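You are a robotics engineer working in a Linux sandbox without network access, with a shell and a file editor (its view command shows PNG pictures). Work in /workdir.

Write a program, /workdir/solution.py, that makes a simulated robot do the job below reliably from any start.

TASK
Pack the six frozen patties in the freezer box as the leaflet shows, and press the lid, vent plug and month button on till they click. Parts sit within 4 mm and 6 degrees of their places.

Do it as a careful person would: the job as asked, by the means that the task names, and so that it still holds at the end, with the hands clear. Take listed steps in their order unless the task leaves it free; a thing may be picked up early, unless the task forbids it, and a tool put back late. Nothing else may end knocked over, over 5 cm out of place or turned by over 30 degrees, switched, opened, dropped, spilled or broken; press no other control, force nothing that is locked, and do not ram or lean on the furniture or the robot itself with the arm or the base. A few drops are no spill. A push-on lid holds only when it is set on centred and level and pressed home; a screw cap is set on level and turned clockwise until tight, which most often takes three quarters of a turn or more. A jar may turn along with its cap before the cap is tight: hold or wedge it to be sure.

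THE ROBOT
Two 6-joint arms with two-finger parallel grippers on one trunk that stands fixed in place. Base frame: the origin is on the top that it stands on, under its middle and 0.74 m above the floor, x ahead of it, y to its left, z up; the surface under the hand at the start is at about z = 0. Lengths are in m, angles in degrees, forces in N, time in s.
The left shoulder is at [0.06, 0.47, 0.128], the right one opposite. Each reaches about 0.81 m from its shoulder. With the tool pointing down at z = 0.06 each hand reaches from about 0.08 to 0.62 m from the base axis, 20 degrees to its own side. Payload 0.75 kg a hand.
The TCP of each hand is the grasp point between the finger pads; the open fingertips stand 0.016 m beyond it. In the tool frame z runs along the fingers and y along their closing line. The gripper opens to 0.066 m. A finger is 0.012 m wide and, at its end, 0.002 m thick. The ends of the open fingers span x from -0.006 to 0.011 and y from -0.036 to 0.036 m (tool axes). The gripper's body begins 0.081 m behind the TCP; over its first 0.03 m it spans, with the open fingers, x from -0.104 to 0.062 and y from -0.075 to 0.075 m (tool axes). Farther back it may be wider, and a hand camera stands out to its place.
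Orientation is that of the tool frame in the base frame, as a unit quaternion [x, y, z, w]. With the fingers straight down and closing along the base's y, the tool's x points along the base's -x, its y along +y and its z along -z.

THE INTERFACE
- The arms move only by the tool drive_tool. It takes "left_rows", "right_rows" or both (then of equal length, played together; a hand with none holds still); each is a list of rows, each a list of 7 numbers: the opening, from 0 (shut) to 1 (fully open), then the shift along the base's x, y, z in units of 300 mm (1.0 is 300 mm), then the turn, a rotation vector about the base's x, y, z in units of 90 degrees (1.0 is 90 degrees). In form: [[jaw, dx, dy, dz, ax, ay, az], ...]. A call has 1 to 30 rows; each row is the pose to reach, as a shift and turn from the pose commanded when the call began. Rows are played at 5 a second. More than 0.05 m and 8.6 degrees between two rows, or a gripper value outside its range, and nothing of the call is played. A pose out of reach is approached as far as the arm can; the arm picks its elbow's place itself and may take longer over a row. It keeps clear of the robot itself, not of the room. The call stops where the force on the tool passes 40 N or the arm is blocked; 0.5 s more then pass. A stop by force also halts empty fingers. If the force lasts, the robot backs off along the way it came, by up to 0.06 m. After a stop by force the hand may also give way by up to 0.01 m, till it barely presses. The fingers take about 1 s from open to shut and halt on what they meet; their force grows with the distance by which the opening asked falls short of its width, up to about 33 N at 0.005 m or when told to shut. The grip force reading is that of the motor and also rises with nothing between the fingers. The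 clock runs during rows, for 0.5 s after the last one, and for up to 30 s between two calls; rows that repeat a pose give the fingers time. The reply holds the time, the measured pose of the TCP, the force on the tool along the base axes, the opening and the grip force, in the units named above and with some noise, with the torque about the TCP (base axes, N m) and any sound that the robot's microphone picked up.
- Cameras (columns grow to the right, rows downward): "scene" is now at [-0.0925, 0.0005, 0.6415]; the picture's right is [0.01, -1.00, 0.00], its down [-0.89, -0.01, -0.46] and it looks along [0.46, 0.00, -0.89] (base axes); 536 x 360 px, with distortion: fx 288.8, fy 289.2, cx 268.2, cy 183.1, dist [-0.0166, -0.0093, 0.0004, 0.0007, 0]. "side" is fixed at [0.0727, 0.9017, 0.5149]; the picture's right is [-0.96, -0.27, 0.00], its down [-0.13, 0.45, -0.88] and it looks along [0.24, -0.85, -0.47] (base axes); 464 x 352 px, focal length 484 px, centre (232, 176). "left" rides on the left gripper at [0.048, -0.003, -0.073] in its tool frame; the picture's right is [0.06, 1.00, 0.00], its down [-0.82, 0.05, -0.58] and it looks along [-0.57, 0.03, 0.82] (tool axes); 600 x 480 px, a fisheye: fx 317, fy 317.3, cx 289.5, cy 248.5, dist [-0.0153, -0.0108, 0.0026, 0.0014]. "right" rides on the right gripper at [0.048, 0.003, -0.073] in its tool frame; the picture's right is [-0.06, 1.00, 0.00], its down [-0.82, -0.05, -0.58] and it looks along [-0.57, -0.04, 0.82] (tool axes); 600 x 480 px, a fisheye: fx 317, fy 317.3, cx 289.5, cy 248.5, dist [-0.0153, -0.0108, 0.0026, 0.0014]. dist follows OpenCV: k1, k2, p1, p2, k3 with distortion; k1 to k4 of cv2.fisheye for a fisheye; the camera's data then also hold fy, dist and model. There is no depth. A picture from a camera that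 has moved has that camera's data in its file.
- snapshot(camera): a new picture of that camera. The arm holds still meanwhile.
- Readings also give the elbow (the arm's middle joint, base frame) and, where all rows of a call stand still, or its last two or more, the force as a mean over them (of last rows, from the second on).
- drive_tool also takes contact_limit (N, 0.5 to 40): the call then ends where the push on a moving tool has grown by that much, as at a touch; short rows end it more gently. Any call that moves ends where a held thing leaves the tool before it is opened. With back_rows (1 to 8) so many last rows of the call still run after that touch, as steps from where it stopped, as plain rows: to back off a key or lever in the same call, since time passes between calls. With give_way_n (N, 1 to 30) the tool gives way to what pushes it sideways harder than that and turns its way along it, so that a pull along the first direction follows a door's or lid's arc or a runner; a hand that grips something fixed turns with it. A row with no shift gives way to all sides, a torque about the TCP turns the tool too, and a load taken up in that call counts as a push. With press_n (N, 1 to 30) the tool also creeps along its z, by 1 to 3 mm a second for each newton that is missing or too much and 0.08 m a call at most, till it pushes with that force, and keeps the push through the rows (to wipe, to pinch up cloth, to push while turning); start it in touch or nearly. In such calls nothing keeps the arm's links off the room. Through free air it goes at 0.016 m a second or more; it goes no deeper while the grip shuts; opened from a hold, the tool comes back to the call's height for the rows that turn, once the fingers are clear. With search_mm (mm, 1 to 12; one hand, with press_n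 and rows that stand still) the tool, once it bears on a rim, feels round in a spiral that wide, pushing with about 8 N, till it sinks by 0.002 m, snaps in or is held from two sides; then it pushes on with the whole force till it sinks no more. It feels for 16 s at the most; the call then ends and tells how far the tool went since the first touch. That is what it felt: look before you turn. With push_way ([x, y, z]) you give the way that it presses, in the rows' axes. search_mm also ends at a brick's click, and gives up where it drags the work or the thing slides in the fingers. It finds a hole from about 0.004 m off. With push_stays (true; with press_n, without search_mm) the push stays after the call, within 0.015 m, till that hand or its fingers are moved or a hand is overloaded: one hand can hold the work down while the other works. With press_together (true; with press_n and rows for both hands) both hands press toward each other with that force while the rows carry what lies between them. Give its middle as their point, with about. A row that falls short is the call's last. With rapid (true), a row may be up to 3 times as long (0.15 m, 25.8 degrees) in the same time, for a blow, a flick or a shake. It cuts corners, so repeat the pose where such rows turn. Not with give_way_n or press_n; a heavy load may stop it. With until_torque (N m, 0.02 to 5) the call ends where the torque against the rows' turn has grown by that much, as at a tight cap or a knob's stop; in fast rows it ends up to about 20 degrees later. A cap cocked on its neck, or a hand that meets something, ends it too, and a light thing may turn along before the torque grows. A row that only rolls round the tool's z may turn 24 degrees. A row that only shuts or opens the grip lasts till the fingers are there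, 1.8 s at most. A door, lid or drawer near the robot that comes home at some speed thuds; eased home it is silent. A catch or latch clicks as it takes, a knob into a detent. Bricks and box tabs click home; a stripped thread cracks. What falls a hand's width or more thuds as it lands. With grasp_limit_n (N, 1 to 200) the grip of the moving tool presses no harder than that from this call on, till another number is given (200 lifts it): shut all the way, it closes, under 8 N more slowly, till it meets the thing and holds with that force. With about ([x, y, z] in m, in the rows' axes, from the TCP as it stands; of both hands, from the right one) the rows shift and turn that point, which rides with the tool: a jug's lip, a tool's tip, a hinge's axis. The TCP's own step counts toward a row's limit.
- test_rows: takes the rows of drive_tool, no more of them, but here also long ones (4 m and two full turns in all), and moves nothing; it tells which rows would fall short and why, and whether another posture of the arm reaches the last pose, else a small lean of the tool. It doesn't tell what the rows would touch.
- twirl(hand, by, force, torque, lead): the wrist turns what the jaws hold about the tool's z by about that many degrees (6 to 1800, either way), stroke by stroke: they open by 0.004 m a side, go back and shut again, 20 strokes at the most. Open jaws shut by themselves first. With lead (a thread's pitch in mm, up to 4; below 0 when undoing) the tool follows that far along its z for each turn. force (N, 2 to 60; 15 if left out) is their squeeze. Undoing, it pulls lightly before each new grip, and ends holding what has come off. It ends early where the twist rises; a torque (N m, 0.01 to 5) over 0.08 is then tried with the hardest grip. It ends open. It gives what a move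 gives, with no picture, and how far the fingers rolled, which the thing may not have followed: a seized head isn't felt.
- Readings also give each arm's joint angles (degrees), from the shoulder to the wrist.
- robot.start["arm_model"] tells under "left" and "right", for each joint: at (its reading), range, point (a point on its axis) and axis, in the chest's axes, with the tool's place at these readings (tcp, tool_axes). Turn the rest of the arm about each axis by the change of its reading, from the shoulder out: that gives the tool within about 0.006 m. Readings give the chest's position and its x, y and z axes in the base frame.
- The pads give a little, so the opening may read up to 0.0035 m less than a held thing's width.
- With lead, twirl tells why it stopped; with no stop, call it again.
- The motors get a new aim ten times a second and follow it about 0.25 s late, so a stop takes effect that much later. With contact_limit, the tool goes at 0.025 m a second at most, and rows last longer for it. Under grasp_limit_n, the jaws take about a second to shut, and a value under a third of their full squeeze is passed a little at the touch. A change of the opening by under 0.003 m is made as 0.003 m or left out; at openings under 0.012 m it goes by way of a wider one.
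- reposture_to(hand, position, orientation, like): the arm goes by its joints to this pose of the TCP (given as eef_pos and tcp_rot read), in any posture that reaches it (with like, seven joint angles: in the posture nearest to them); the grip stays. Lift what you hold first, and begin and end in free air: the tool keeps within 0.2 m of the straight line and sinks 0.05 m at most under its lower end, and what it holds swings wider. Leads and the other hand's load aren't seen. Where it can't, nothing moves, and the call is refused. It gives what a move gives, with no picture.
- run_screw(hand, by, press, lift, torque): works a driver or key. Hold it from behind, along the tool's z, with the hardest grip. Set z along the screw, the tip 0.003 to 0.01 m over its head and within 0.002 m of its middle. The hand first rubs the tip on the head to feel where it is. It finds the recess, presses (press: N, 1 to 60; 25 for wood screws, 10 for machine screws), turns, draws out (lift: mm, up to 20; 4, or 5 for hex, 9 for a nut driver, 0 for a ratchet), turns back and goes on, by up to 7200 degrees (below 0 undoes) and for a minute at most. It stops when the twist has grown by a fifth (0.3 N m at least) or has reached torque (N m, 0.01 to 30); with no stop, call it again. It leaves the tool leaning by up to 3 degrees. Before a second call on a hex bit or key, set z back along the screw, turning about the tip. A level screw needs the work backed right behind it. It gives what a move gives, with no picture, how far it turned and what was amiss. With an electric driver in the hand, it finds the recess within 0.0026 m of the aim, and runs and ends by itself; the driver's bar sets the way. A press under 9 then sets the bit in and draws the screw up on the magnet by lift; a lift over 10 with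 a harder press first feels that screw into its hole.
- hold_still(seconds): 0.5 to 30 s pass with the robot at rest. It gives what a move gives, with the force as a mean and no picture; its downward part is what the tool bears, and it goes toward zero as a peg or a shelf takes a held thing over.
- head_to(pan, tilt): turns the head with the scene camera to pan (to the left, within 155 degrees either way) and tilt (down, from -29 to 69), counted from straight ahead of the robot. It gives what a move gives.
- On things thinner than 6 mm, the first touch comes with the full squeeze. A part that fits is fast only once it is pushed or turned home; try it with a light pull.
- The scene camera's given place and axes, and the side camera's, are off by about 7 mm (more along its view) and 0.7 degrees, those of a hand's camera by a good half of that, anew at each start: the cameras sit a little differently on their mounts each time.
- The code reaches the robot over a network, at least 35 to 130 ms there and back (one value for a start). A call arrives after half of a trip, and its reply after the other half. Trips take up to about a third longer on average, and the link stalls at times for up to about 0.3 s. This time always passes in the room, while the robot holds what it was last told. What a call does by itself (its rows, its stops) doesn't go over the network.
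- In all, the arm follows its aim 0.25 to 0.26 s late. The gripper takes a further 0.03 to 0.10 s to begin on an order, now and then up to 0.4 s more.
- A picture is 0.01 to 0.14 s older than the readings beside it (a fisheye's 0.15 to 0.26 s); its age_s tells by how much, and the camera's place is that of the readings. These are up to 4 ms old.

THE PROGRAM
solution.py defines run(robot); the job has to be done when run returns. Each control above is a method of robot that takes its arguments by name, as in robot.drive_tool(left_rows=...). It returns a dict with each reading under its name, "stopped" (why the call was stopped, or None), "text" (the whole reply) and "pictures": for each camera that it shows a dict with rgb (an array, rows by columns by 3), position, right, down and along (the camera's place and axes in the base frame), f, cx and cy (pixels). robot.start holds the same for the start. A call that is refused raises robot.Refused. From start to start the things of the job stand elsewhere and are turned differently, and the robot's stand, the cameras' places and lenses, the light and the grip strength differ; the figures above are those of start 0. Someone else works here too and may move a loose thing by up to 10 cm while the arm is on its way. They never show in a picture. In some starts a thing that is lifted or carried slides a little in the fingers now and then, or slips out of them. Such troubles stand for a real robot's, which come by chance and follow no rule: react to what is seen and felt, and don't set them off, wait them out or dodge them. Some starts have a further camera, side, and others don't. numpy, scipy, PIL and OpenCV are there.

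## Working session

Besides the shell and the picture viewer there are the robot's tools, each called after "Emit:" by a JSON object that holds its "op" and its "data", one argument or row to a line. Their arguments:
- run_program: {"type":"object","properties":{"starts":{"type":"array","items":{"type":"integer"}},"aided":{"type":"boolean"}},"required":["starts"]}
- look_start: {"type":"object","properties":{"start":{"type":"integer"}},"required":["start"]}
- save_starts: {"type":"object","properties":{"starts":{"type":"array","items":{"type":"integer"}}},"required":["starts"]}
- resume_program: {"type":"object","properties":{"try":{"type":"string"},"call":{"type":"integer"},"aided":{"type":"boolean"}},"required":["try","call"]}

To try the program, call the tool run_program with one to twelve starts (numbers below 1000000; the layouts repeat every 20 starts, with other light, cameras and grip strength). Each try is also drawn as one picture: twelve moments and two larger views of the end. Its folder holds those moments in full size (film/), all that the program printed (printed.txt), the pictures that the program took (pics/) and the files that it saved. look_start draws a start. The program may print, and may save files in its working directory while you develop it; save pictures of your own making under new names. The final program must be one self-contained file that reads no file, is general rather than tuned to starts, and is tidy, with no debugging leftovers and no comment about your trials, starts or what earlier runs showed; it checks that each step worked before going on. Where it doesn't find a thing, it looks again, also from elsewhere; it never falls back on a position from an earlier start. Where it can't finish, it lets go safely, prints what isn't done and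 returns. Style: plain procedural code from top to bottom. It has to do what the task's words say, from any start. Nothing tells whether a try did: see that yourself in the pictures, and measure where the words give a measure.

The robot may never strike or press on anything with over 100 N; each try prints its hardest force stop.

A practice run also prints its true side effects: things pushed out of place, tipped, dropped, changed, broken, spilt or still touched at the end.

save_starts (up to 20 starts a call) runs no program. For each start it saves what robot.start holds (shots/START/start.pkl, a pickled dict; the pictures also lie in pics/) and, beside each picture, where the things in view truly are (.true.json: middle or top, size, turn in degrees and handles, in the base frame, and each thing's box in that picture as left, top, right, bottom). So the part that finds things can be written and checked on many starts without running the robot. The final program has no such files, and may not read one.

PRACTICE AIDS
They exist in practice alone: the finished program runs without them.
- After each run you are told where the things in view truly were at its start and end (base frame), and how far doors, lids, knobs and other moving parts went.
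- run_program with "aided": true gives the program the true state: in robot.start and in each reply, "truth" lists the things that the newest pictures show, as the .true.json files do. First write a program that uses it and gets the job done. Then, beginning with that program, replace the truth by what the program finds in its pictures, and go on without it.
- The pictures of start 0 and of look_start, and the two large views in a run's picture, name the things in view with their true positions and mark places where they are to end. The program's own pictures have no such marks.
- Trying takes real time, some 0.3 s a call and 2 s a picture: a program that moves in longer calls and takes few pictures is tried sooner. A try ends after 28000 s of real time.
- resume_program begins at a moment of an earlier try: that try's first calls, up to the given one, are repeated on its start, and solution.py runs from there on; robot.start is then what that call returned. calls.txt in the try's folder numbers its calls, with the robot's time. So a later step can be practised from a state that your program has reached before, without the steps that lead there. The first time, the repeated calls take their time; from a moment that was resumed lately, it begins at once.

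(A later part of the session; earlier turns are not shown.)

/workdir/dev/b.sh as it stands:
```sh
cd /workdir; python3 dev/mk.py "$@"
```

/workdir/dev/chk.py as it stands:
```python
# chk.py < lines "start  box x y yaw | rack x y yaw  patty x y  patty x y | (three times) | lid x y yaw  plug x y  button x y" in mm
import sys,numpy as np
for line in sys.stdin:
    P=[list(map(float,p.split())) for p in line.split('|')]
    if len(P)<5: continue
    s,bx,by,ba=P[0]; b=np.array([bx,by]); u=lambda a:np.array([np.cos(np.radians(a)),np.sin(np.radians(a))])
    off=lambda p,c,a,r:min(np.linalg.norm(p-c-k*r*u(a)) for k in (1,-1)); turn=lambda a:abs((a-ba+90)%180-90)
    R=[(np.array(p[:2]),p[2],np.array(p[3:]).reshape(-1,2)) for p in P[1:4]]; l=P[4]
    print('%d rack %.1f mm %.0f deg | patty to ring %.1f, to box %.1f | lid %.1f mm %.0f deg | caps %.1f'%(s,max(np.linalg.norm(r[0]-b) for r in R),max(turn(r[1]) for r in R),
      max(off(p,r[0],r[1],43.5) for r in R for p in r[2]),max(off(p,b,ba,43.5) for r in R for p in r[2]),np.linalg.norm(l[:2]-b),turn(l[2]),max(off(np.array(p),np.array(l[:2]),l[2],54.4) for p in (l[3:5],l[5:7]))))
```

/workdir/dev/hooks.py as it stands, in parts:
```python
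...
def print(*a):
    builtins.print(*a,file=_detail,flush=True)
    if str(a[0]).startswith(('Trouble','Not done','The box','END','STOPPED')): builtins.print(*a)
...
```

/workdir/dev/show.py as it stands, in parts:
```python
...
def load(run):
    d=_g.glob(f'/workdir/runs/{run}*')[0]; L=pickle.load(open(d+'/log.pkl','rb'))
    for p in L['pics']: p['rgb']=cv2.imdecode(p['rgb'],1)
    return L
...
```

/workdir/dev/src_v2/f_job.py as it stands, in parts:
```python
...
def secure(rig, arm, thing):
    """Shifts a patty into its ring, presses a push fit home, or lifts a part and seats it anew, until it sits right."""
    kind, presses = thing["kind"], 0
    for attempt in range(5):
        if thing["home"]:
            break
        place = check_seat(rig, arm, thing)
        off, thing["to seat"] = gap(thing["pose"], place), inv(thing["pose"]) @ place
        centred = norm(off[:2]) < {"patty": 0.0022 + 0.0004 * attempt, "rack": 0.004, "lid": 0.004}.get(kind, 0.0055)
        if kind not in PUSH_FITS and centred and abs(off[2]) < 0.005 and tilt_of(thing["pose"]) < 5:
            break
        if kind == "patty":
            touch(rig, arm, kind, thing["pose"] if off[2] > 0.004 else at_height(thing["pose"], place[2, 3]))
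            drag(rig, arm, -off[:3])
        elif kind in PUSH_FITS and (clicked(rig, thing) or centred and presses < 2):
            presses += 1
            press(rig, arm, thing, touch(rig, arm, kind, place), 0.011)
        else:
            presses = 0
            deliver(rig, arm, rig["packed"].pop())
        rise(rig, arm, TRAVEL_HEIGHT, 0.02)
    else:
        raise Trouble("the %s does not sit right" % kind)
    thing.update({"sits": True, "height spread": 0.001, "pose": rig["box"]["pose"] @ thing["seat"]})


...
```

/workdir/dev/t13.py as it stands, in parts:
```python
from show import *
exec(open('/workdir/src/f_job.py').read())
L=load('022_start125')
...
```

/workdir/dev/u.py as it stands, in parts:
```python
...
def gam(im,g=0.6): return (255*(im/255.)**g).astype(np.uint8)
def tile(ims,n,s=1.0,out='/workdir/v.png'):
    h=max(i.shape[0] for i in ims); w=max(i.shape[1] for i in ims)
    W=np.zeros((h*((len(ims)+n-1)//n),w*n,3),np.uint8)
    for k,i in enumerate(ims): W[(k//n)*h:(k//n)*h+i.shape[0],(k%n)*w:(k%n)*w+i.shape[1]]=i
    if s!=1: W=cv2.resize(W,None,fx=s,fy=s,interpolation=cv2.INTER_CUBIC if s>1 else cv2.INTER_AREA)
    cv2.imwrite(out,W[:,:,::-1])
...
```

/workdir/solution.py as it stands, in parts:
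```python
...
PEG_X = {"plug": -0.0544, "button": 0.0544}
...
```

```bash
cd /workdir && cat > dev/drags.py <<'EOF'
import sys,re,glob,pickle,numpy as np
np.set_printoptions(suppress=True,linewidth=190)
from itertools import groupby
for d in sorted(glob.glob('/workdir/runs/%s*'%sys.argv[1])):
    try: L=pickle.load(open(d+'/log.pkl','rb'))
    except Exception as e: continue
    lines=open(d+'/detail.txt').read().split('\n'); offs=[]
    for i,l in enumerate(lines):
        if '> drag' in l:
            g=lambda seq:next(np.array(re.search(r'\[(.*)\]',x)[1].split(),float) for x in seq if 'check_seat off patty' in x)
            try: offs.append((g(lines[i::-1]),g(lines[i:])))
            except StopIteration: pass
    D=L['drive']; k=0
    for isdrag,grp in groupby(range(len(D)),key=lambda i:'drag' in D[i]['by']):
        if not isdrag: continue
        ids=list(grp); T0=D[ids[0]-1]['T']
        if k>=len(offs): break
        a,b=offs[k]; k+=1; u=-a[:2]/np.linalg.norm(a[:2])
        al=[(D[i]['T']-T0)[:2,3]@u*1e3 for i in ids+[ids[-1]+1,ids[-1]+2]]
        print(d[-4:],D[ids[0]]['h'][0],'dir',np.round(u,1),'want %.1f got %.1f left %.1f z%.0f'%(np.linalg.norm(a[:2]),(b-a)[:2]@u,np.linalg.norm(b[:2]),a[2]),'tool',np.round(al,1),'F',[int(D[i]['F'][2]) for i in ids][-4:])
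EOF
python3 dev/drags.py 02[2-5] | sort -k5,5 | cut -c1-190
```

```text
t125 l dir [-1.  -0.1] want 4.2 got 7.5 left 3.3 z-1 tool [-0.1 -0.1 -0.1  0.   0.1  0.7  1.1  1.5  1.7  2.1  2.6  3.   3.4  3.7  9.6  9.9 11.6  7.1] F [13, 12, 9, 7]
1028 l dir [-1.  -0.2] want 2.6 got 5.3 left 2.9 z-1 tool [-0.1 -0.1 -0.1 -0.1 -0.   0.7  1.   1.1  1.2  7.2  7.2  9.   4.2] F [6, 6, 4, 3]
t130 r dir [-1.  -0.2] want 4.7 got 6.7 left 2.0 z-0 tool [0.  0.  0.  0.  0.1 0.4 1.6 2.1 3.4 3.8 5.7 5.9 8.4 3.5] F [7, 8, 4, 6]
1027 r dir [-1.  -0.3] want 2.8 got 2.5 left 0.7 z-0 tool [-0.1 -0.1 -0.2 -0.1  0.2  0.6  0.9  2.   2.2  4.4 -1.6] F [8, 7, 10, 8]
1019 r dir [1.  0.1] want 3.2 got 6.3 left 3.2 z5 tool [-0.3 -0.2  0.   0.2  0.3  2.1  2.3  2.6  5.   0.4] F [3, 8, 1, 2]
t124 l dir [1.  0.1] want 2.3 got 1.2 left 1.8 z-1 tool [-0.   0.1 -0.  -0.1 -0.1 -0.1 -0.1  0.   0.3  0.9  1.1  1.3  1.5  1.8  1.9  2.3  2.3  2.2  2.8] F [11, 8, 11, 8]
1014 l dir [1.  0.2] want 5.0 got 6.6 left 1.8 z0 tool [-0.4 -0.5 -0.5 -0.4 -0.3 -0.1  0.9  1.8  4.   5.9  6.   6.9  4.5] F [5, 5, 10, 4]
1027 r dir [1.  0.2] want 2.6 got 5.4 left 2.8 z5 tool [ 0.5 -0.  -0.   0.2  0.5  0.6  1.1  1.2  1.3  2.9  3.1  5.3  0.9] F [1, 2, 4, 6]
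t125 l dir [1.  0.2] want 3.3 got 2.1 left 1.2 z-1 tool [ 0.   0.   0.  -0.   0.1  0.1  0.2  0.4  0.7  1.   1.2  2.   2.2  2.5  2.9  3.3  3.4  5.4  0.2] F [12, 12, 10, 6]
t127 r dir [1.  0.2] want 2.5 got 4.1 left 1.7 z5 tool [ 0.4 -0.1 -0.8 -0.8 -0.3 -0.   1.4  1.5  1.6  5.9  0.1] F [0, 2, 3, 1]
t132 l dir [-0.9  0.4] want 3.1 got 3.1 left 0.8 z-1 tool [ 0.   0.  -0.1 -0.1  0.1  0.1  0.3  0.4  2.3  2.6  2.8  3.   4.6  1.8] F [7, 8, 9, 8]
1023 r dir [-0.9  0.5] want 3.5 got 1.9 left 1.7 z-1 tool [ 0.2 -0.6 -0.6 -0.5  0.3  0.5  0.7  1.2  1.6  2.1  2.4  2.7  2.9  6.2  0.7] F [9, 9, 9, 2]
1024 r dir [-0.7  0.7] want 4.1 got 3.4 left 1.2 z-1 tool [0.1 0.3 0.4 0.8 2.4 3.4 3.7 6.7 0.7] F [4, 3, 5, 6]
1013 r dir [-0.4  0.9] want 2.6 got 2.0 left 1.2 z-1 tool [-1.  -0.9 -0.6  0.3  2.2  2.4  4.4  2.5] F [5, 5, 9, 6]
1015 l dir [-0.4  0.9] want 3.8 got 2.5 left 1.3 z-1 tool [0.4 0.4 0.5 2.3 3.  3.2 1.7 3. ] F [7, 7, 7, 5]
1029 r dir [-0.4  0.9] want 3.2 got 2.3 left 0.9 z-1 tool [0.2 0.3 0.4 0.8 1.7 1.9 2.4 2.7 6.2 0.7] F [4, 4, 3, 3]
1023 l dir [-0.2  1. ] want 2.2 got 1.2 left 1.0 z-0 tool [0.2 0.1 0.1 0.2 0.7 1.5 1.6 0.3 0.7] F [6, 7, 7, 4]
1019 r dir [-0.9 -0.4] want 3.2 got 1.7 left 1.6 z-0 tool [0.4 0.3 0.1 0.  0.3 0.6 2.1 3.3 3.  0.4] F [11, 11, 10, 2]
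t132 l dir [-0.9 -0.4] want 3.3 got 6.9 left 4.0 z-1 tool [-0.   0.   0.   0.   0.   0.1  0.2  0.3  0.6  0.9  1.1  1.5  6.6  6.8  9.7  2.8] F [7, 7, 5, 5]
1000 l dir [-0.8 -0.6] want 2.8 got 2.9 left 1.3 z-2 tool [-0.1 -0.1 -0.1  0.   0.1  0.3  0.8  1.3  1.4  2.7  2.9  6.5  0. ] F [6, 7, 10, 7]
1016 l dir [-0.7 -0.7] want 2.5 got 1.8 left 0.9 z-1 tool [-0.1 -0.5 -0.5 -0.5  0.2  1.2  1.4  1.8  1.9  3.8 -0.1] F [2, 2, 2, 1]
1013 l dir [-0.6 -0.8] want 3.2 got 3.5 left 1.2 z-1 tool [-0.  -1.1 -0.3 -0.3 -0.2 -0.   1.3  1.8  3.   3.1  5.6  2.4] F [5, 6, 7, 6]
t129 l dir [-0.6 -0.8] want 3.4 got 2.3 left 1.4 z-0 tool [-0.7 -0.6 -0.4 -0.2 -0.1  1.4  2.1  2.6  3.1  3.6  3.7  6.9  4.7] F [9, 10, 9, 3]
1001 l dir [-0.3 -1. ] want 2.4 got 2.3 left 1.6 z-0 tool [-1.5 -1.4 -1.1  0.5  0.6  0.9  1.   2.1  2.2  4.5  1. ] F [5, 5, 5, 5]
1002 l dir [-0.2 -1. ] want 2.4 got 2.4 left 0.9 z-0 tool [-0.9 -0.8  0.3  1.   1.7  2.3  4.   2.6] F [4, 3, 5, 3]
1030 l dir [-0.1 -1. ] want 2.6 got -0.2 left 2.8 z-1 tool [ 0.4 -0.1 -0.2 -0.1  0.   0.3  1.6  2.2  2.8 -0.   3.1] F [7, 6, 7, 7]
1030 l dir [ 0. -1.] want 2.8 got 2.3 left 0.6 z-1 tool [0.1 0.1 0.3 1.  2.5 2.8 3.9 3.8] F [4, 5, 5, 4]
t130 l dir [ 0.2 -1. ] want 4.1 got 3.9 left 0.4 z-0 tool [0.1 0.2 0.6 2.7 4.  4.2 5.3 4.6] F [4, 4, 5, 3]
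t132 l dir [ 0.2 -1. ] want 2.9 got 3.8 left 1.0 z-0 tool [-0.9 -1.  -0.8  1.   1.8  2.9  3.   5.3  3.4] F [4, 4, 5, 3]
t130 r dir [0.9 0.3] want 2.7 got 7.2 left 4.7 z5 tool [-0.7 -2.3 -1.9  0.4  0.5  0.4  0.6  2.3  2.5  2.7  4.2  1.5] F [0, 1, 3, 1]
1026 l dir [ 0.4 -0.9] want 2.5 got 2.4 left 0.1 z-1 tool [-0.5 -0.7 -0.7 -0.6  0.1  1.7  2.   3.1  2.9] F [8, 8, 9, 3]
1019 r dir [0.9 0.4] want 2.7 got 4.4 left 1.7 z5 tool [-0.1 -0.8 -0.9 -0.8 -0.5  0.6  1.8  1.9  3.8 -0.5] F [1, 0, 1, 3]
t124 l dir [ 0.5 -0.9] want 3.0 got 1.9 left 1.1 z-0 tool [0.6 0.7 0.6 0.5 0.4 0.8 2.  2.2 2.6 3.9 4.  5.1 4.6] F [9, 9, 10, 9]
t127 l dir [ 0.5 -0.9] want 2.4 got 2.1 left 0.4 z-0 tool [-0.3 -0.3 -0.3 -0.3  0.   1.1  2.1  2.4  2.6  4.3  1.1] F [7, 8, 7, 5]
t131 l dir [ 0.5 -0.8] want 2.2 got 3.9 left 1.7 z-0 tool [ 0.5  0.3  0.1 -0.1  0.1  0.4  1.4  1.6  1.8  3.1  3.2  5.9  3.1] F [9, 9, 10, 3]
1013 l dir [0.8 0.6] want 2.9 got 6.0 left 3.2 z0 tool [0.1 0.1 0.1 0.1 0.3 0.3 0.3 0.5 4.9 5.  8.6 3.7] F [7, 7, 5, 5]
1028 l dir [0.8 0.6] want 2.9 got 1.9 left 1.1 z-2 tool [-0.8 -1.2 -1.2 -1.3 -1.3 -1.2 -1.1 -0.9  2.   2.2  2.4  2.3] F [6, 9, 7, 6]
1000 l dir [ 0.8 -0.6] want 3.2 got 2.4 left 1.6 z-0 tool [-0.   0.   0.1  0.9  1.3  2.2  3.7  4.2  4.3] F [6, 6, 7, 4]
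1023 r dir [ 0.8 -0.6] want 2.4 got 5.9 left 3.5 z4 tool [ 0.   0.  -0.1 -0.1  0.1  0.3  0.4  0.5  0.5  0.7  3.4  3.6  4.5  2.3] F [9, 9, 4, 5]
t125 l dir [ 0.8 -0.6] want 2.7 got 1.9 left 1.0 z-1 tool [0.1 0.1 0.2 0.3 0.7 1.4 1.6 2.  2.1 3.1 2.6] F [8, 7, 9, 4]
1030 l dir [0.5 0.9] want 2.4 got 3.2 left 2.3 z-1 tool [-0.1  0.  -0.1 -0.4 -0.5 -0.5 -0.4 -0.3  0.6  0.9  1.8  3.3  3.6  0.7] F [9, 8, 9, 5]
1024 r dir [ 1.  -0.2] want 3.6 got 0.0 left 3.5 z4 tool [-0.1 -0.3 -0.4 -0.3 -0.4  0.5  2.   3.4  3.5  4.   3.9] F [-1, 0, 0, 0]
1024 r dir [ 1.  -0.3] want 3.5 got 7.1 left 4.1 z4 tool [ 0.1 -0.   0.3  0.4  0.6  0.8  2.   4.6  4.8  9.   1.3] F [9, 3, 1, 5]
t128 l dir [ 1.  -0.2] want 3.6 got 4.0 left 1.5 z-0 tool [-0.2 -0.3 -0.3 -0.3  0.1  0.2  0.6  0.8  1.1  1.9  4.2  4.4  5.9  2. ] F [7, 8, 6, 7]
t129 r dir [0.1 1. ] want 2.4 got 1.9 left 0.8 z-1 tool [-0.7 -0.9 -0.3 -0.4  0.4  2.1  2.2  4.1  2. ] F [3, 5, 4, 2]
t129 r dir [0.2 1. ] want 4.6 got 4.0 left 0.9 z-1 tool [ 0.9 -0.1 -0.3 -0.4 -0.1  2.1  4.2  4.5  6.4  4. ] F [4, 3, 8, 3]
t132 l dir [ 1. -0.] want 4.0 got 6.9 left 3.1 z0 tool [ 0.   0.   0.   0.  -0.1  0.   0.   0.2  0.1  0.4  1.2  6.   6.2  9.2  3.3] F [10, 12, 10, 7]
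```

```bash
cd /workdir && python3 - <<'EOF'
p='src/f_job.py'; s=open(p).read()
old='''        centred = norm(off[:2]) < {"patty": 0.0022 + 0.0004 * attempt, "rack": 0.004, "lid": 0.004}.get(kind, 0.0055)
'''
new='''        if kind == "patty":  # the arms can shift a patty more finely sideways than ahead
            centred = norm(off[:2] * [1, 1.5]) < 0.0022 + 0.0004 * attempt
        else:
            centred = norm(off[:2]) < (0.0055 if kind in PEG_X else 0.004)
'''
assert s.count(old)==1; open(p,'w').write(s.replace(old,new))
EOF
bash dev/b.sh final && awk 'length>120' solution.py | wc -l; diff dev/final_v2.py solution.py; cp solution.py dev/final_v3.py
```

```text
0
1544c1544,1547
<         centred = norm(off[:2]) < {"patty": 0.0022 + 0.0004 * attempt, "rack": 0.004, "lid": 0.004}.get(kind, 0.0055)
---
>         if kind == "patty":  # the arms can shift a patty more finely sideways than ahead
>             centred = norm(off[:2] * [1, 1.5]) < 0.0022 + 0.0004 * attempt
>         else:
>             centred = norm(off[:2]) < (0.0055 if kind in PEG_X else 0.004)
```

Emit:
{"op": "run_program", "data": {
  "starts": [4000,4001,4002,4012,4013,4014,4015,4016,4017,4018]
}}

```text
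start 4000: the program ran to its end; ended at 1211 s after 675 calls; force stops 0; side effects: none; picture: runs/032_start4000/film.png
truly, at the start (base frame, m): freezer box middle [0.317, -0.007, 0.037], turned 12.0 degrees; patty rack middle [0.345, 0.358, 0.015], turned -90.0 degrees; frozen patty middle [0.282, 0.219, 0.012], turned -90.0 degrees; frozen patty middle [0.382, 0.219, 0.012], turned 40.0 degrees; patty rack middle [0.482, 0.358, 0.015], turned -90.0 degrees; frozen patty middle [0.482, 0.219, 0.012], turned -20.0 degrees; frozen patty middle [0.282, -0.219, 0.012], turned 110.0 degrees; patty rack middle [0.341, -0.358, 0.015], turned -90.0 degrees; frozen patty middle [0.382, -0.219, 0.012], turned 50.0 degrees; frozen patty middle [0.482, -0.219, 0.012], turned -180.0 degrees; freezer box lid middle [0.48, -0.351, 0.019], turned -90.0 degrees; vent plug middle [0.152, 0.235, 0.007], turned -84.0 degrees; month button middle [0.037, -0.278, 0.007], turned 132.0 degrees; red tray middle [0.382, -0.315, 0.006], turned -90.0 degrees; freezer box leaflet middle [0.643, 0.0, 0.133], turned -90.0 degrees; black tray middle [0.382, 0.315, 0.006], turned -90.0 degrees
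truly, at the end (base frame, m): freezer box middle [0.213, -0.006, 0.037], turned 3.0 degrees; patty rack middle [0.214, -0.006, 0.015], turned -177.0 degrees; frozen patty middle [0.17, -0.008, 0.016], turned -22.0 degrees; frozen patty middle [0.255, -0.005, 0.016], turned 150.0 degrees; patty rack middle [0.214, -0.007, 0.037], turned -177.0 degrees; frozen patty middle [0.17, -0.01, 0.038], turned 70.0 degrees; frozen patty middle [0.256, -0.004, 0.038], turned 30.0 degrees; patty rack middle [0.213, -0.006, 0.059], turned 3.0 degrees; frozen patty middle [0.256, -0.003, 0.06], turned -20.0 degrees; frozen patty middle [0.169, -0.009, 0.06], turned 71.0 degrees; freezer box lid middle [0.213, -0.006, 0.08], turned 3.0 degrees; vent plug middle [0.159, -0.009, 0.085], turned -96.0 degrees; month button middle [0.266, -0.004, 0.085], turned 122.0 degrees; napkin middle [0.374, 0.576, 0.025], its own corners [[0.411, 0.622, 0.001], [0.25, 0.593, 0.008], [0.405, 0.506, 0.036], [0.496, 0.531, 0.002]], 21% lying open; red tray middle [0.382, -0.315, 0.006], turned -90.0 degrees; black tray middle [0.382, 0.315, 0.006], turned -90.0 degrees
Trouble: the fingers missed the plug
The box is packed; lid, vent plug and month button have clicked home.

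start 4001: the program ran to its end; ended at 1332 s after 758 calls; force stops 0; side effects: none; picture: runs/032_start4001/film.png
truly, at the start (base frame, m): freezer box middle [0.336, 0.017, 0.037], turned 137.0 degrees; patty rack middle [0.295, 0.408, 0.015], turned -90.0 degrees; frozen patty middle [0.232, 0.269, 0.012], turned -90.0 degrees; frozen patty middle [0.332, 0.269, 0.012], turned 40.0 degrees; patty rack middle [0.432, 0.408, 0.015], turned -90.0 degrees; frozen patty middle [0.432, 0.269, 0.012], turned -20.0 degrees; frozen patty middle [0.232, -0.169, 0.012], turned 110.0 degrees; patty rack middle [0.291, -0.308, 0.015], turned -90.0 degrees; frozen patty middle [0.332, -0.169, 0.012], turned 50.0 degrees; frozen patty middle [0.432, -0.169, 0.012], turned -180.0 degrees; freezer box lid middle [0.43, -0.301, 0.019], turned -90.0 degrees; vent plug middle [0.072, 0.282, 0.007], turned -40.0 degrees; month button middle [0.028, -0.242, 0.007], turned -112.0 degrees; red tray middle [0.332, -0.265, 0.006], turned -90.0 degrees; freezer box leaflet middle [0.593, 0.05, 0.133], turned -90.0 degrees; black tray middle [0.332, 0.365, 0.006], turned -90.0 degrees
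truly, at the end (base frame, m): freezer box middle [0.232, -0.001, 0.037], turned -176.0 degrees; patty rack middle [0.233, -0.001, 0.015], turned -176.0 degrees; frozen patty middle [0.19, -0.004, 0.016], turned -32.0 degrees; frozen patty middle [0.277, 0.001, 0.016], turned 159.0 degrees; patty rack middle [0.233, -0.002, 0.037], turned -176.0 degrees; frozen patty middle [0.189, -0.004, 0.038], turned 75.0 degrees; frozen patty middle [0.276, 0.002, 0.038], turned 31.0 degrees; patty rack middle [0.233, -0.001, 0.059], turned 4.0 degrees; frozen patty middle [0.275, 0.001, 0.06], turned -38.0 degrees; frozen patty middle [0.19, -0.003, 0.06], turned 73.0 degrees; freezer box lid middle [0.232, -0.001, 0.08], turned 4.0 degrees; vent plug middle [0.178, -0.005, 0.084], turned -77.0 degrees; month button middle [0.286, 0.002, 0.085], turned -121.0 degrees; napkin middle [0.324, 0.626, 0.025], its own corners [[0.362, 0.671, 0.001], [0.201, 0.643, 0.008], [0.355, 0.556, 0.036], [0.446, 0.581, 0.002]], 21% lying open; black tray middle [0.332, 0.365, 0.006], turned -90.0 degrees; red tray middle [0.332, -0.265, 0.006], turned -90.0 degrees
The box is packed; lid, vent plug and month button have clicked home.

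start 4002: the program ran to its end; ended at 1112 s after 631 calls; force stops 0; side effects: none; picture: runs/032_start4002/film.png
truly, at the start (base frame, m): freezer box middle [0.209, 0.017, 0.037], turned -8.0 degrees; patty rack middle [0.295, 0.408, 0.015], turned -90.0 degrees; frozen patty middle [0.232, 0.269, 0.012], turned -90.0 degrees; frozen patty middle [0.332, 0.269, 0.012], turned 40.0 degrees; patty rack middle [0.432, 0.408, 0.015], turned -90.0 degrees; frozen patty middle [0.432, 0.269, 0.012], turned -20.0 degrees; frozen patty middle [0.232, -0.169, 0.012], turned 110.0 degrees; patty rack middle [0.291, -0.308, 0.015], turned -90.0 degrees; frozen patty middle [0.332, -0.169, 0.012], turned 50.0 degrees; frozen patty middle [0.432, -0.169, 0.012], turned -180.0 degrees; freezer box lid middle [0.43, -0.301, 0.019], turned -90.0 degrees; vent plug middle [0.134, 0.306, 0.007], turned 125.0 degrees; month button middle [0.082, -0.28, 0.007], turned -146.0 degrees; red tray middle [0.332, -0.265, 0.006], turned -90.0 degrees; freezer box leaflet middle [0.593, 0.05, 0.133], turned -90.0 degrees; black tray middle [0.332, 0.365, 0.006], turned -90.0 degrees
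truly, at the end (base frame, m): freezer box middle [0.211, 0.013, 0.037], turned -8.0 degrees; patty rack middle [0.213, 0.012, 0.015], turned 172.0 degrees; frozen patty middle [0.169, 0.019, 0.016], turned -37.0 degrees; frozen patty middle [0.254, 0.006, 0.016], turned 141.0 degrees; patty rack middle [0.211, 0.014, 0.037], turned 172.0 degrees; frozen patty middle [0.168, 0.021, 0.038], turned 61.0 degrees; frozen patty middle [0.255, 0.008, 0.038], turned 28.0 degrees; patty rack middle [0.211, 0.013, 0.059], turned -7.0 degrees; frozen patty middle [0.254, 0.007, 0.06], turned -31.0 degrees; frozen patty middle [0.168, 0.019, 0.06], turned 59.0 degrees; freezer box lid middle [0.211, 0.013, 0.08], turned -8.0 degrees; vent plug middle [0.158, 0.02, 0.084], turned 86.0 degrees; month button middle [0.265, 0.006, 0.085], turned -158.0 degrees; black tray middle [0.332, 0.365, 0.006], turned -90.0 degrees; napkin middle [0.324, 0.626, 0.025], its own corners [[0.362, 0.671, 0.001], [0.201, 0.643, 0.008], [0.355, 0.556, 0.036], [0.446, 0.581, 0.002]], 21% lying open; red tray middle [0.332, -0.265, 0.006], turned -90.0 degrees
The box is packed; lid, vent plug and month button have clicked home.

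start 4012: the program ran to its end; ended at 1379 s after 743 calls; force stops 0; side effects: none; picture: runs/032_start4012/film.png
truly, at the start (base frame, m): freezer box middle [0.286, 0.05, 0.037], turned 147.0 degrees; patty rack middle [0.345, 0.408, 0.015], turned -90.0 degrees; frozen patty middle [0.282, 0.269, 0.012], turned -90.0 degrees; frozen patty middle [0.382, 0.269, 0.012], turned 40.0 degrees; patty rack middle [0.482, 0.408, 0.015], turned -90.0 degrees; frozen patty middle [0.482, 0.269, 0.012], turned -20.0 degrees; frozen patty middle [0.282, -0.169, 0.012], turned 110.0 degrees; patty rack middle [0.341, -0.308, 0.015], turned -90.0 degrees; frozen patty middle [0.382, -0.169, 0.012], turned 50.0 degrees; frozen patty middle [0.482, -0.169, 0.012], turned -180.0 degrees; freezer box lid middle [0.48, -0.301, 0.019], turned -90.0 degrees; vent plug middle [0.104, 0.276, 0.007], turned 177.0 degrees; month button middle [0.107, -0.164, 0.007], turned 33.0 degrees; red tray middle [0.382, -0.265, 0.006], turned -90.0 degrees; freezer box leaflet middle [0.643, 0.05, 0.133], turned -90.0 degrees; black tray middle [0.382, 0.365, 0.006], turned -90.0 degrees
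truly, at the end (base frame, m): freezer box middle [0.24, -0.003, 0.037], turned -176.0 degrees; patty rack middle [0.24, -0.003, 0.015], turned -176.0 degrees; frozen patty middle [0.197, -0.005, 0.016], turned -27.0 degrees; frozen patty middle [0.282, 0.001, 0.016], turned 121.0 degrees; patty rack middle [0.239, -0.002, 0.037], turned -176.0 degrees; frozen patty middle [0.196, -0.006, 0.038], turned 52.0 degrees; frozen patty middle [0.283, 0.001, 0.038], turned 17.0 degrees; patty rack middle [0.241, -0.001, 0.059], turned 4.0 degrees; frozen patty middle [0.282, 0.002, 0.06], turned -45.0 degrees; frozen patty middle [0.198, -0.005, 0.06], turned 78.0 degrees; freezer box lid middle [0.24, -0.003, 0.08], turned 4.0 degrees; vent plug middle [0.186, -0.006, 0.085], turned 137.0 degrees; month button middle [0.293, 0.001, 0.085], turned 28.0 degrees; napkin middle [0.374, 0.626, 0.025], its own corners [[0.412, 0.671, 0.001], [0.251, 0.643, 0.008], [0.405, 0.556, 0.036], [0.496, 0.581, 0.002]], 21% lying open; black tray middle [0.382, 0.365, 0.006], turned -90.0 degrees; red tray middle [0.382, -0.265, 0.006], turned -90.0 degrees
The box is packed; lid, vent plug and month button have clicked home.

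start 4013: the program ran to its end; ended at 1226 s after 684 calls; force stops 0; side effects: none; picture: runs/032_start4013/film.png
truly, at the start (base frame, m): freezer box middle [0.285, 0.137, 0.037], turned -13.0 degrees; patty rack middle [0.345, 0.458, 0.015], turned -90.0 degrees; frozen patty middle [0.282, 0.319, 0.012], turned -90.0 degrees; frozen patty middle [0.382, 0.319, 0.012], turned 40.0 degrees; patty rack middle [0.482, 0.458, 0.015], turned -90.0 degrees; frozen patty middle [0.482, 0.319, 0.012], turned -20.0 degrees; frozen patty middle [0.282, -0.119, 0.012], turned 110.0 degrees; patty rack middle [0.341, -0.258, 0.015], turned -90.0 degrees; frozen patty middle [0.382, -0.119, 0.012], turned 50.0 degrees; frozen patty middle [0.482, -0.119, 0.012], turned -180.0 degrees; freezer box lid middle [0.48, -0.251, 0.019], turned -90.0 degrees; vent plug middle [0.139, 0.363, 0.007], turned -157.0 degrees; month button middle [0.137, -0.257, 0.007], turned 165.0 degrees; red tray middle [0.382, -0.215, 0.006], turned -90.0 degrees; black tray middle [0.382, 0.415, 0.006], turned -90.0 degrees; freezer box leaflet middle [0.643, 0.1, 0.133], turned -90.0 degrees
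truly, at the end (base frame, m): freezer box middle [0.2, 0.016, 0.037], turned -1.0 degrees; patty rack middle [0.199, 0.015, 0.015], turned 179.0 degrees; frozen patty middle [0.155, 0.017, 0.016], turned -10.0 degrees; frozen patty middle [0.241, 0.015, 0.016], turned 109.0 degrees; patty rack middle [0.2, 0.015, 0.037], turned 179.0 degrees; frozen patty middle [0.155, 0.017, 0.038], turned 69.0 degrees; frozen patty middle [0.242, 0.014, 0.038], turned 27.0 degrees; patty rack middle [0.198, 0.015, 0.059], turned -1.0 degrees; frozen patty middle [0.241, 0.013, 0.06], turned -23.0 degrees; frozen patty middle [0.155, 0.015, 0.06], turned 77.0 degrees; freezer box lid middle [0.2, 0.016, 0.08], turned -1.0 degrees; vent plug middle [0.146, 0.017, 0.084], turned 163.0 degrees; month button middle [0.254, 0.014, 0.085], turned 162.0 degrees; black tray middle [0.382, 0.415, 0.006], turned -90.0 degrees; napkin middle [0.374, 0.676, 0.025], its own corners [[0.411, 0.722, 0.001], [0.25, 0.693, 0.008], [0.405, 0.606, 0.036], [0.496, 0.631, 0.002]], 21% lying open; red tray middle [0.382, -0.215, 0.006], turned -90.0 degrees
The box is packed; lid, vent plug and month button have clicked home.

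start 4014: the program ran to its end; ended at 1214 s after 678 calls; force stops 0; side effects: none; picture: runs/032_start4014/film.png
truly, at the start (base frame, m): freezer box middle [0.249, -0.062, 0.037], turned 36.0 degrees; patty rack middle [0.345, 0.358, 0.015], turned -90.0 degrees; frozen patty middle [0.282, 0.219, 0.012], turned -90.0 degrees; frozen patty middle [0.382, 0.219, 0.012], turned 40.0 degrees; patty rack middle [0.482, 0.358, 0.015], turned -90.0 degrees; frozen patty middle [0.482, 0.219, 0.012], turned -20.0 degrees; frozen patty middle [0.282, -0.219, 0.012], turned 110.0 degrees; patty rack middle [0.341, -0.358, 0.015], turned -90.0 degrees; frozen patty middle [0.382, -0.219, 0.012], turned 50.0 degrees; frozen patty middle [0.482, -0.219, 0.012], turned -180.0 degrees; freezer box lid middle [0.48, -0.351, 0.019], turned -90.0 degrees; vent plug middle [0.15, 0.365, 0.007], turned 76.0 degrees; month button middle [0.174, -0.365, 0.007], turned -37.0 degrees; red tray middle [0.382, -0.315, 0.006], turned -90.0 degrees; freezer box leaflet middle [0.643, 0.0, 0.133], turned -90.0 degrees; black tray middle [0.382, 0.315, 0.006], turned -90.0 degrees
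truly, at the end (base frame, m): freezer box middle [0.234, -0.008, 0.037], turned -1.0 degrees; patty rack middle [0.234, -0.007, 0.015], turned -1.0 degrees; frozen patty middle [0.277, -0.009, 0.016], turned -27.0 degrees; frozen patty middle [0.191, -0.007, 0.016], turned 153.0 degrees; patty rack middle [0.234, -0.008, 0.037], turned 179.0 degrees; frozen patty middle [0.19, -0.007, 0.038], turned 94.0 degrees; frozen patty middle [0.277, -0.01, 0.038], turned 30.0 degrees; patty rack middle [0.236, -0.007, 0.059], turned -1.0 degrees; frozen patty middle [0.28, -0.009, 0.06], turned -29.0 degrees; frozen patty middle [0.192, -0.007, 0.06], turned 80.0 degrees; freezer box lid middle [0.234, -0.008, 0.08], turned -1.0 degrees; vent plug middle [0.18, -0.006, 0.084], turned 40.0 degrees; month button middle [0.288, -0.009, 0.085], turned 4.0 degrees; napkin middle [0.374, 0.576, 0.025], its own corners [[0.412, 0.621, 0.001], [0.251, 0.593, 0.008], [0.405, 0.506, 0.036], [0.496, 0.531, 0.002]], 21% lying open; black tray middle [0.382, 0.315, 0.006], turned -90.0 degrees; red tray middle [0.382, -0.315, 0.006], turned -90.0 degrees
Trouble: the rack is not where it was
The box is packed; lid, vent plug and month button have clicked home.

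start 4015: the program ran to its end; ended at 1421 s after 795 calls; force stops 0; side effects: none; picture: runs/032_start4015/film.png
truly, at the start (base frame, m): freezer box middle [0.409, 0.06, 0.037], turned -49.0 degrees; patty rack middle [0.345, 0.458, 0.015], turned -90.0 degrees; frozen patty middle [0.282, 0.319, 0.012], turned -90.0 degrees; frozen patty middle [0.382, 0.319, 0.012], turned 40.0 degrees; patty rack middle [0.482, 0.458, 0.015], turned -90.0 degrees; frozen patty middle [0.482, 0.319, 0.012], turned -20.0 degrees; frozen patty middle [0.282, -0.119, 0.012], turned 110.0 degrees; patty rack middle [0.341, -0.258, 0.015], turned -90.0 degrees; frozen patty middle [0.382, -0.119, 0.012], turned 50.0 degrees; frozen patty middle [0.482, -0.119, 0.012], turned -180.0 degrees; freezer box lid middle [0.48, -0.251, 0.019], turned -90.0 degrees; vent plug middle [0.175, 0.375, 0.007], turned 26.0 degrees; month button middle [0.161, -0.139, 0.007], turned 17.0 degrees; red tray middle [0.382, -0.215, 0.006], turned -90.0 degrees; freezer box leaflet middle [0.643, 0.1, 0.133], turned -90.0 degrees; black tray middle [0.382, 0.415, 0.006], turned -90.0 degrees
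truly, at the end (base frame, m): freezer box middle [0.216, 0.02, 0.037], turned 0.0 degrees; patty rack middle [0.216, 0.02, 0.015], turned 180.0 degrees; frozen patty middle [0.172, 0.02, 0.016], turned 0.0 degrees; frozen patty middle [0.259, 0.021, 0.016], turned 120.0 degrees; patty rack middle [0.215, 0.019, 0.037], turned 180.0 degrees; frozen patty middle [0.258, 0.02, 0.038], turned 70.0 degrees; frozen patty middle [0.172, 0.019, 0.038], turned 22.0 degrees; patty rack middle [0.217, 0.02, 0.059], turned 0.0 degrees; frozen patty middle [0.259, 0.021, 0.06], turned -27.0 degrees; frozen patty middle [0.174, 0.021, 0.06], turned 73.0 degrees; freezer box lid middle [0.216, 0.02, 0.08], turned 0.0 degrees; vent plug middle [0.162, 0.02, 0.084], turned -25.0 degrees; month button middle [0.27, 0.02, 0.085], turned 17.0 degrees; black tray middle [0.382, 0.415, 0.006], turned -90.0 degrees; napkin middle [0.374, 0.676, 0.025], its own corners [[0.411, 0.722, 0.001], [0.25, 0.693, 0.008], [0.405, 0.606, 0.036], [0.496, 0.631, 0.002]], 21% lying open; red tray middle [0.382, -0.215, 0.006], turned -90.0 degrees
Trouble: the rack slipped out of the fingers
The box is packed; lid, vent plug and month button have clicked home.

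start 4016: the program ran to its end; ended at 1325 s after 719 calls; force stops 0; side effects: none; picture: runs/032_start4016/film.png
truly, at the start (base frame, m): freezer box middle [0.367, 0.034, 0.037], turned 134.0 degrees; patty rack middle [0.345, 0.358, 0.015], turned -90.0 degrees; frozen patty middle [0.282, 0.219, 0.012], turned -90.0 degrees; frozen patty middle [0.382, 0.219, 0.012], turned 40.0 degrees; patty rack middle [0.482, 0.358, 0.015], turned -90.0 degrees; frozen patty middle [0.482, 0.219, 0.012], turned -20.0 degrees; frozen patty middle [0.282, -0.219, 0.012], turned 110.0 degrees; patty rack middle [0.341, -0.358, 0.015], turned -90.0 degrees; frozen patty middle [0.382, -0.219, 0.012], turned 50.0 degrees; frozen patty middle [0.482, -0.219, 0.012], turned -180.0 degrees; freezer box lid middle [0.48, -0.351, 0.019], turned -90.0 degrees; vent plug middle [0.077, 0.222, 0.007], turned 9.0 degrees; month button middle [0.053, -0.249, 0.007], turned 117.0 degrees; red tray middle [0.382, -0.315, 0.006], turned -90.0 degrees; freezer box leaflet middle [0.643, 0.0, 0.133], turned -90.0 degrees; black tray middle [0.382, 0.315, 0.006], turned -90.0 degrees
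truly, at the end (base frame, m): freezer box middle [0.217, -0.011, 0.037], turned -179.0 degrees; patty rack middle [0.218, -0.011, 0.015], turned -179.0 degrees; frozen patty middle [0.173, -0.01, 0.016], turned -28.0 degrees; frozen patty middle [0.262, -0.01, 0.016], turned 152.0 degrees; patty rack middle [0.218, -0.012, 0.037], turned -179.0 degrees; frozen patty middle [0.174, -0.012, 0.038], turned 72.0 degrees; frozen patty middle [0.26, -0.009, 0.038], turned 22.0 degrees; patty rack middle [0.218, -0.011, 0.059], turned 1.0 degrees; frozen patty middle [0.259, -0.011, 0.06], turned -19.0 degrees; frozen patty middle [0.173, -0.011, 0.06], turned -109.0 degrees; freezer box lid middle [0.217, -0.011, 0.08], turned 0.0 degrees; vent plug middle [0.163, -0.012, 0.084], turned 0.0 degrees; month button middle [0.271, -0.011, 0.085], turned 122.0 degrees; napkin middle [0.374, 0.576, 0.025], its own corners [[0.412, 0.621, 0.001], [0.251, 0.593, 0.008], [0.405, 0.506, 0.036], [0.496, 0.531, 0.002]], 21% lying open; red tray middle [0.382, -0.315, 0.006], turned -90.0 degrees; black tray middle [0.382, 0.315, 0.006], turned -90.0 degrees
The box is packed; lid, vent plug and month button have clicked home.

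start 4017: the program ran to its end; ended at 1168 s after 657 calls; force stops 0; side effects: none; picture: runs/032_start4017/film.png
truly, at the start (base frame, m): freezer box middle [0.251, 0.133, 0.037], turned -169.0 degrees; patty rack middle [0.345, 0.458, 0.015], turned -90.0 degrees; frozen patty middle [0.282, 0.319, 0.012], turned -90.0 degrees; frozen patty middle [0.382, 0.319, 0.012], turned 40.0 degrees; patty rack middle [0.482, 0.458, 0.015], turned -90.0 degrees; frozen patty middle [0.482, 0.319, 0.012], turned -20.0 degrees; frozen patty middle [0.282, -0.119, 0.012], turned 110.0 degrees; patty rack middle [0.341, -0.258, 0.015], turned -90.0 degrees; frozen patty middle [0.382, -0.119, 0.012], turned 50.0 degrees; frozen patty middle [0.482, -0.119, 0.012], turned -180.0 degrees; freezer box lid middle [0.48, -0.251, 0.019], turned -90.0 degrees; vent plug middle [0.204, 0.545, 0.007], turned -170.0 degrees; month button middle [0.136, -0.23, 0.007], turned -88.0 degrees; red tray middle [0.382, -0.215, 0.006], turned -90.0 degrees; freezer box leaflet middle [0.643, 0.1, 0.133], turned -90.0 degrees; black tray middle [0.382, 0.415, 0.006], turned -90.0 degrees
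truly, at the end (base frame, m): freezer box middle [0.216, 0.009, 0.037], turned -180.0 degrees; patty rack middle [0.217, 0.008, 0.015], turned -180.0 degrees; frozen patty middle [0.172, 0.009, 0.016], turned -22.0 degrees; frozen patty middle [0.261, 0.009, 0.016], turned 120.0 degrees; patty rack middle [0.216, 0.008, 0.037], turned -180.0 degrees; frozen patty middle [0.172, 0.008, 0.038], turned 70.0 degrees; frozen patty middle [0.259, 0.009, 0.038], turned 30.0 degrees; patty rack middle [0.216, 0.009, 0.059], turned 1.0 degrees; frozen patty middle [0.26, 0.01, 0.06], turned -40.0 degrees; frozen patty middle [0.172, 0.007, 0.06], turned 96.0 degrees; freezer box lid middle [0.216, 0.009, 0.08], turned 0.0 degrees; vent plug middle [0.162, 0.009, 0.084], turned 98.0 degrees; month button middle [0.27, 0.009, 0.085], turned -88.0 degrees; black tray middle [0.382, 0.415, 0.006], turned -90.0 degrees; napkin middle [0.374, 0.676, 0.025], its own corners [[0.411, 0.722, 0.001], [0.25, 0.693, 0.008], [0.405, 0.606, 0.036], [0.496, 0.631, 0.002]], 21% lying open; red tray middle [0.382, -0.215, 0.006], turned -90.0 degrees
The box is packed; lid, vent plug and month button have clicked home.

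start 4018: the program ran to its end; ended at 1277 s after 687 calls; force stops 0; side effects: none; picture: runs/032_start4018/film.png
truly, at the start (base frame, m): freezer box middle [0.311, 0.102, 0.037], turned -12.0 degrees; patty rack middle [0.295, 0.408, 0.015], turned -90.0 degrees; frozen patty middle [0.232, 0.269, 0.012], turned -90.0 degrees; frozen patty middle [0.332, 0.269, 0.012], turned 40.0 degrees; patty rack middle [0.432, 0.408, 0.015], turned -90.0 degrees; frozen patty middle [0.432, 0.269, 0.012], turned -20.0 degrees; frozen patty middle [0.232, -0.169, 0.012], turned 110.0 degrees; patty rack middle [0.291, -0.308, 0.015], turned -90.0 degrees; frozen patty middle [0.332, -0.169, 0.012], turned 50.0 degrees; frozen patty middle [0.432, -0.169, 0.012], turned -180.0 degrees; freezer box lid middle [0.43, -0.301, 0.019], turned -90.0 degrees; vent plug middle [0.015, 0.327, 0.007], turned 18.0 degrees; month button middle [0.202, -0.259, 0.011], turned 66.0 degrees; red tray middle [0.332, -0.265, 0.006], turned -90.0 degrees; freezer box leaflet middle [0.593, 0.05, 0.133], turned -90.0 degrees; black tray middle [0.332, 0.365, 0.006], turned -90.0 degrees
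truly, at the end (base frame, m): freezer box middle [0.207, -0.01, 0.037], turned 1.0 degrees; patty rack middle [0.209, -0.01, 0.015], turned -178.0 degrees; frozen patty middle [0.166, -0.011, 0.016], turned -21.0 degrees; frozen patty middle [0.251, -0.009, 0.016], turned 153.0 degrees; patty rack middle [0.209, -0.009, 0.037], turned -179.0 degrees; frozen patty middle [0.165, -0.01, 0.038], turned 71.0 degrees; frozen patty middle [0.252, -0.009, 0.038], turned 28.0 degrees; patty rack middle [0.207, -0.011, 0.059], turned 2.0 degrees; frozen patty middle [0.25, -0.01, 0.06], turned -21.0 degrees; frozen patty middle [0.164, -0.012, 0.06], turned 80.0 degrees; freezer box lid middle [0.207, -0.01, 0.08], turned 1.0 degrees; vent plug middle [0.153, -0.011, 0.084], turned 39.0 degrees; month button middle [0.261, -0.009, 0.085], turned 6.0 degrees; black tray middle [0.332, 0.365, 0.006], turned -90.0 degrees; napkin middle [0.324, 0.626, 0.025], its own corners [[0.361, 0.672, 0.001], [0.2, 0.643, 0.008], [0.355, 0.556, 0.036], [0.446, 0.581, 0.002]], 21% lying open; red tray middle [0.332, -0.265, 0.006], turned -90.0 degrees
The box is packed; lid, vent plug and month button have clicked home.
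```

```bash
cd /workdir && cmp solution.py dev/final_v3.py && cmp solution.py runs/032_start4000/solution.py && python3 dev/chk.py <<'EOF'
4000 213 -6 3|214 -6 -177 170 -8 255 -5|214 -7 -177 170 -10 256 -4|213 -6 3 256 -3 169 -9|213 -6 3 159 -9 266 -4
4001 232 -1 -176|233 -1 -176 190 -4 277 1|233 -2 -176 189 -4 276 2|233 -1 4 275 1 190 -3|232 -1 4 178 -5 286 2
4002 211 13 -8|213 12 172 169 19 254 6|211 14 172 168 21 255 8|211 13 -7 254 7 168 19|211 13 -8 158 20 265 6
4012 240 -3 -176|240 -3 -176 197 -5 282 1|239 -2 -176 196 -6 283 1|241 -1 4 282 2 198 -5|240 -3 4 186 -6 293 1
4013 200 16 -1|199 15 179 155 17 241 15|200 15 179 155 17 242 14|198 15 -1 241 13 155 15|200 16 -1 146 17 254 14
4014 234 -8 -1|234 -7 -1 277 -9 191 -7|234 -8 179 190 -7 277 -10|236 -7 -1 280 -9 192 -7|234 -8 -1 180 -6 288 -9
4015 216 20 0|216 20 180 172 20 259 21|215 19 180 258 20 172 19|217 20 0 259 21 174 21|216 20 0 162 20 270 20
4016 217 -11 -179|218 -11 -179 173 -10 262 -10|218 -12 -179 174 -12 260 -9|218 -11 1 259 -11 173 -11|217 -11 0 163 -12 271 -11
4017 216 9 -180|217 8 -180 172 9 261 9|216 8 -180 172 8 259 9|216 9 1 260 10 172 7|216 9 0 162 9 270 9
4018 207 -10 1|209 -10 -178 166 -11 251 -9|209 -9 -179 165 -10 252 -9|207 -11 2 250 -10 164 -12|207 -10 1 153 -11 261 -9
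EOF
ls runs/032_start4000/pics | grep png | tail -32 | tr '\n' ' '
```

```text
4000 rack 1.4 mm 0 deg | patty to ring 2.8, to box 1.9 | lid 0.0 mm 0 deg | caps 1.6
4001 rack 1.4 mm 0 deg | patty to ring 1.7, to box 1.9 | lid 0.0 mm 0 deg | caps 0.8
4002 rack 2.2 mm 1 deg | patty to ring 2.1, to box 1.9 | lid 0.0 mm 0 deg | caps 1.0
4012 rack 2.2 mm 0 deg | patty to ring 2.4, to box 2.4 | lid 0.0 mm 0 deg | caps 1.3
4013 rack 2.2 mm 0 deg | patty to ring 2.0, to box 3.4 | lid 0.0 mm 0 deg | caps 1.1
4014 rack 2.2 mm 0 deg | patty to ring 1.3, to box 2.5 | lid 0.0 mm 0 deg | caps 1.1
4015 rack 1.4 mm 0 deg | patty to ring 1.8, to box 1.8 | lid 0.0 mm 0 deg | caps 0.4
4016 rack 1.4 mm 0 deg | patty to ring 2.7, to box 1.8 | lid 0.0 mm 1 deg | caps 1.1
4017 rack 1.4 mm 1 deg | patty to ring 1.8, to box 2.1 | lid 0.0 mm 0 deg | caps 0.4
4018 rack 2.2 mm 1 deg | patty to ring 1.6, to box 2.5 | lid 0.0 mm 0 deg | caps 0.4
492_right.png 497_right.png 499_right.png 501_right.png 516_right.png 518_right.png 520_right.png 523_right.png 533_right.png 538_right.png 540_right.png 543_right.png 575_left.png 577_left.png 580_left.png 593_scene.png 596_left.png 598_left.png 601_left.png 611_left.png 616_left.png 618_left.png 622_left.png 634_left.png 662_right.png 666_right.png 669_right.png 678_right.png 686_right.png 688_right.png 690_right.png 699_right.png 
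```

View /workdir/runs/032_start4000/film.png

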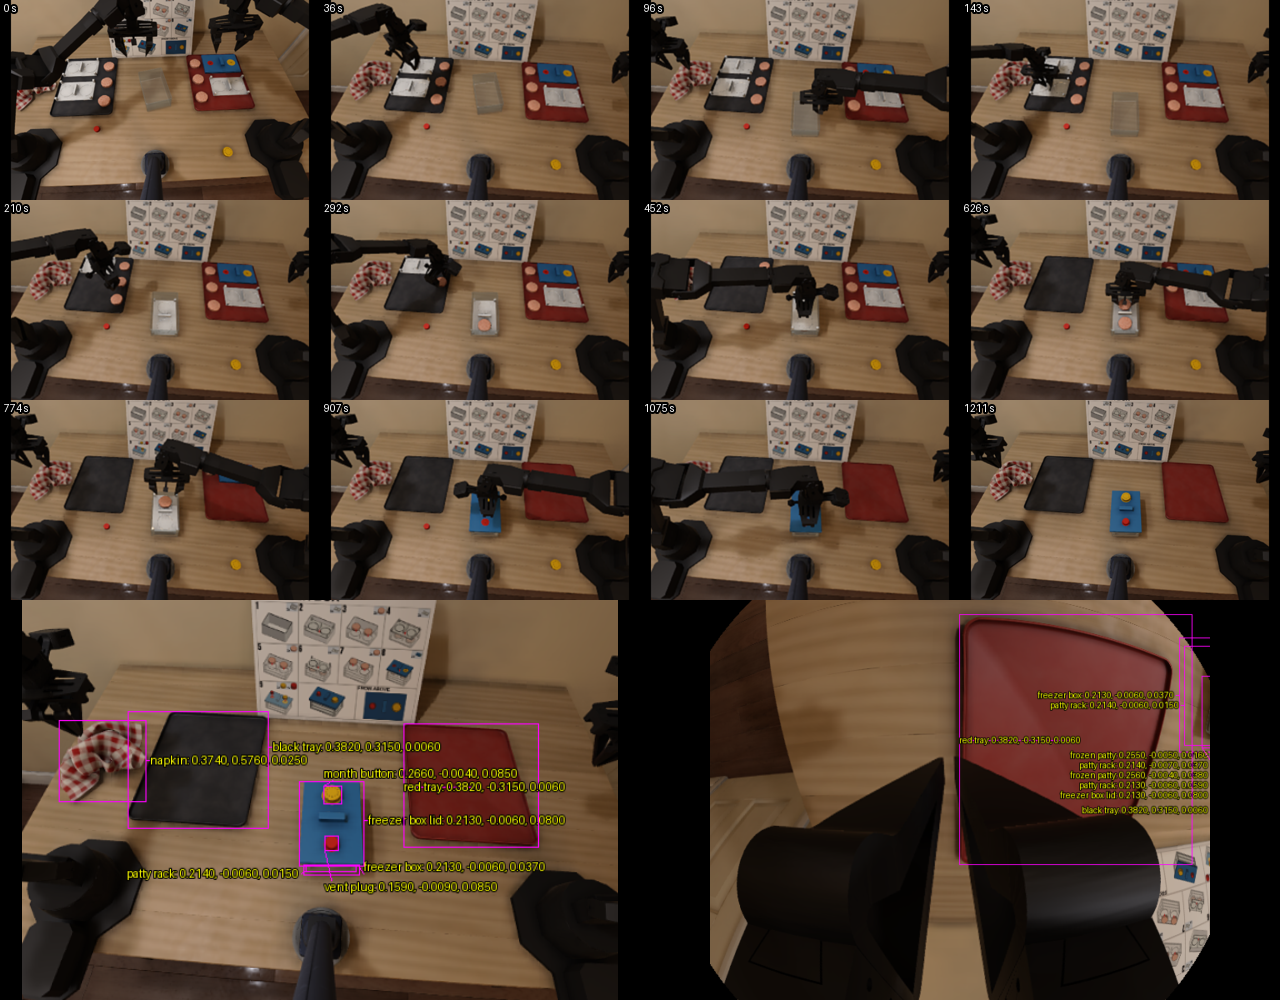

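```bash
cd /workdir && ls runs/032_start4014/pics | grep scene.png; ls runs/032_start4015/pics | grep scene.png; python3 - <<'EOF'
import sys,glob; sys.path.insert(0,'dev')
from u import *
def rd(p,t):
    im=cv2.resize(gam(cv2.imread(p)[:,:,::-1].copy(),0.75),(420,300) if 'scene' in p else (375,300),interpolation=cv2.INTER_AREA); cv2.putText(im,t,(4,18),0,.55,(255,255,0),2); return im
ims=[rd('runs/032_start4000/pics/%s.png'%n,'4000 '+n) for n in ('577_left','580_left','593_scene')]
sc=sorted(glob.glob('runs/032_start4014/pics/*scene.png'))
ims+=[rd(p,'4014 '+p.split('/')[-1][:-4]) for p in sc[:3]]
tile(ims,3)
EOF
```

```text
000_scene.png
014_scene.png
081_scene.png
000_scene.png
013_scene.png
306_scene.png
```

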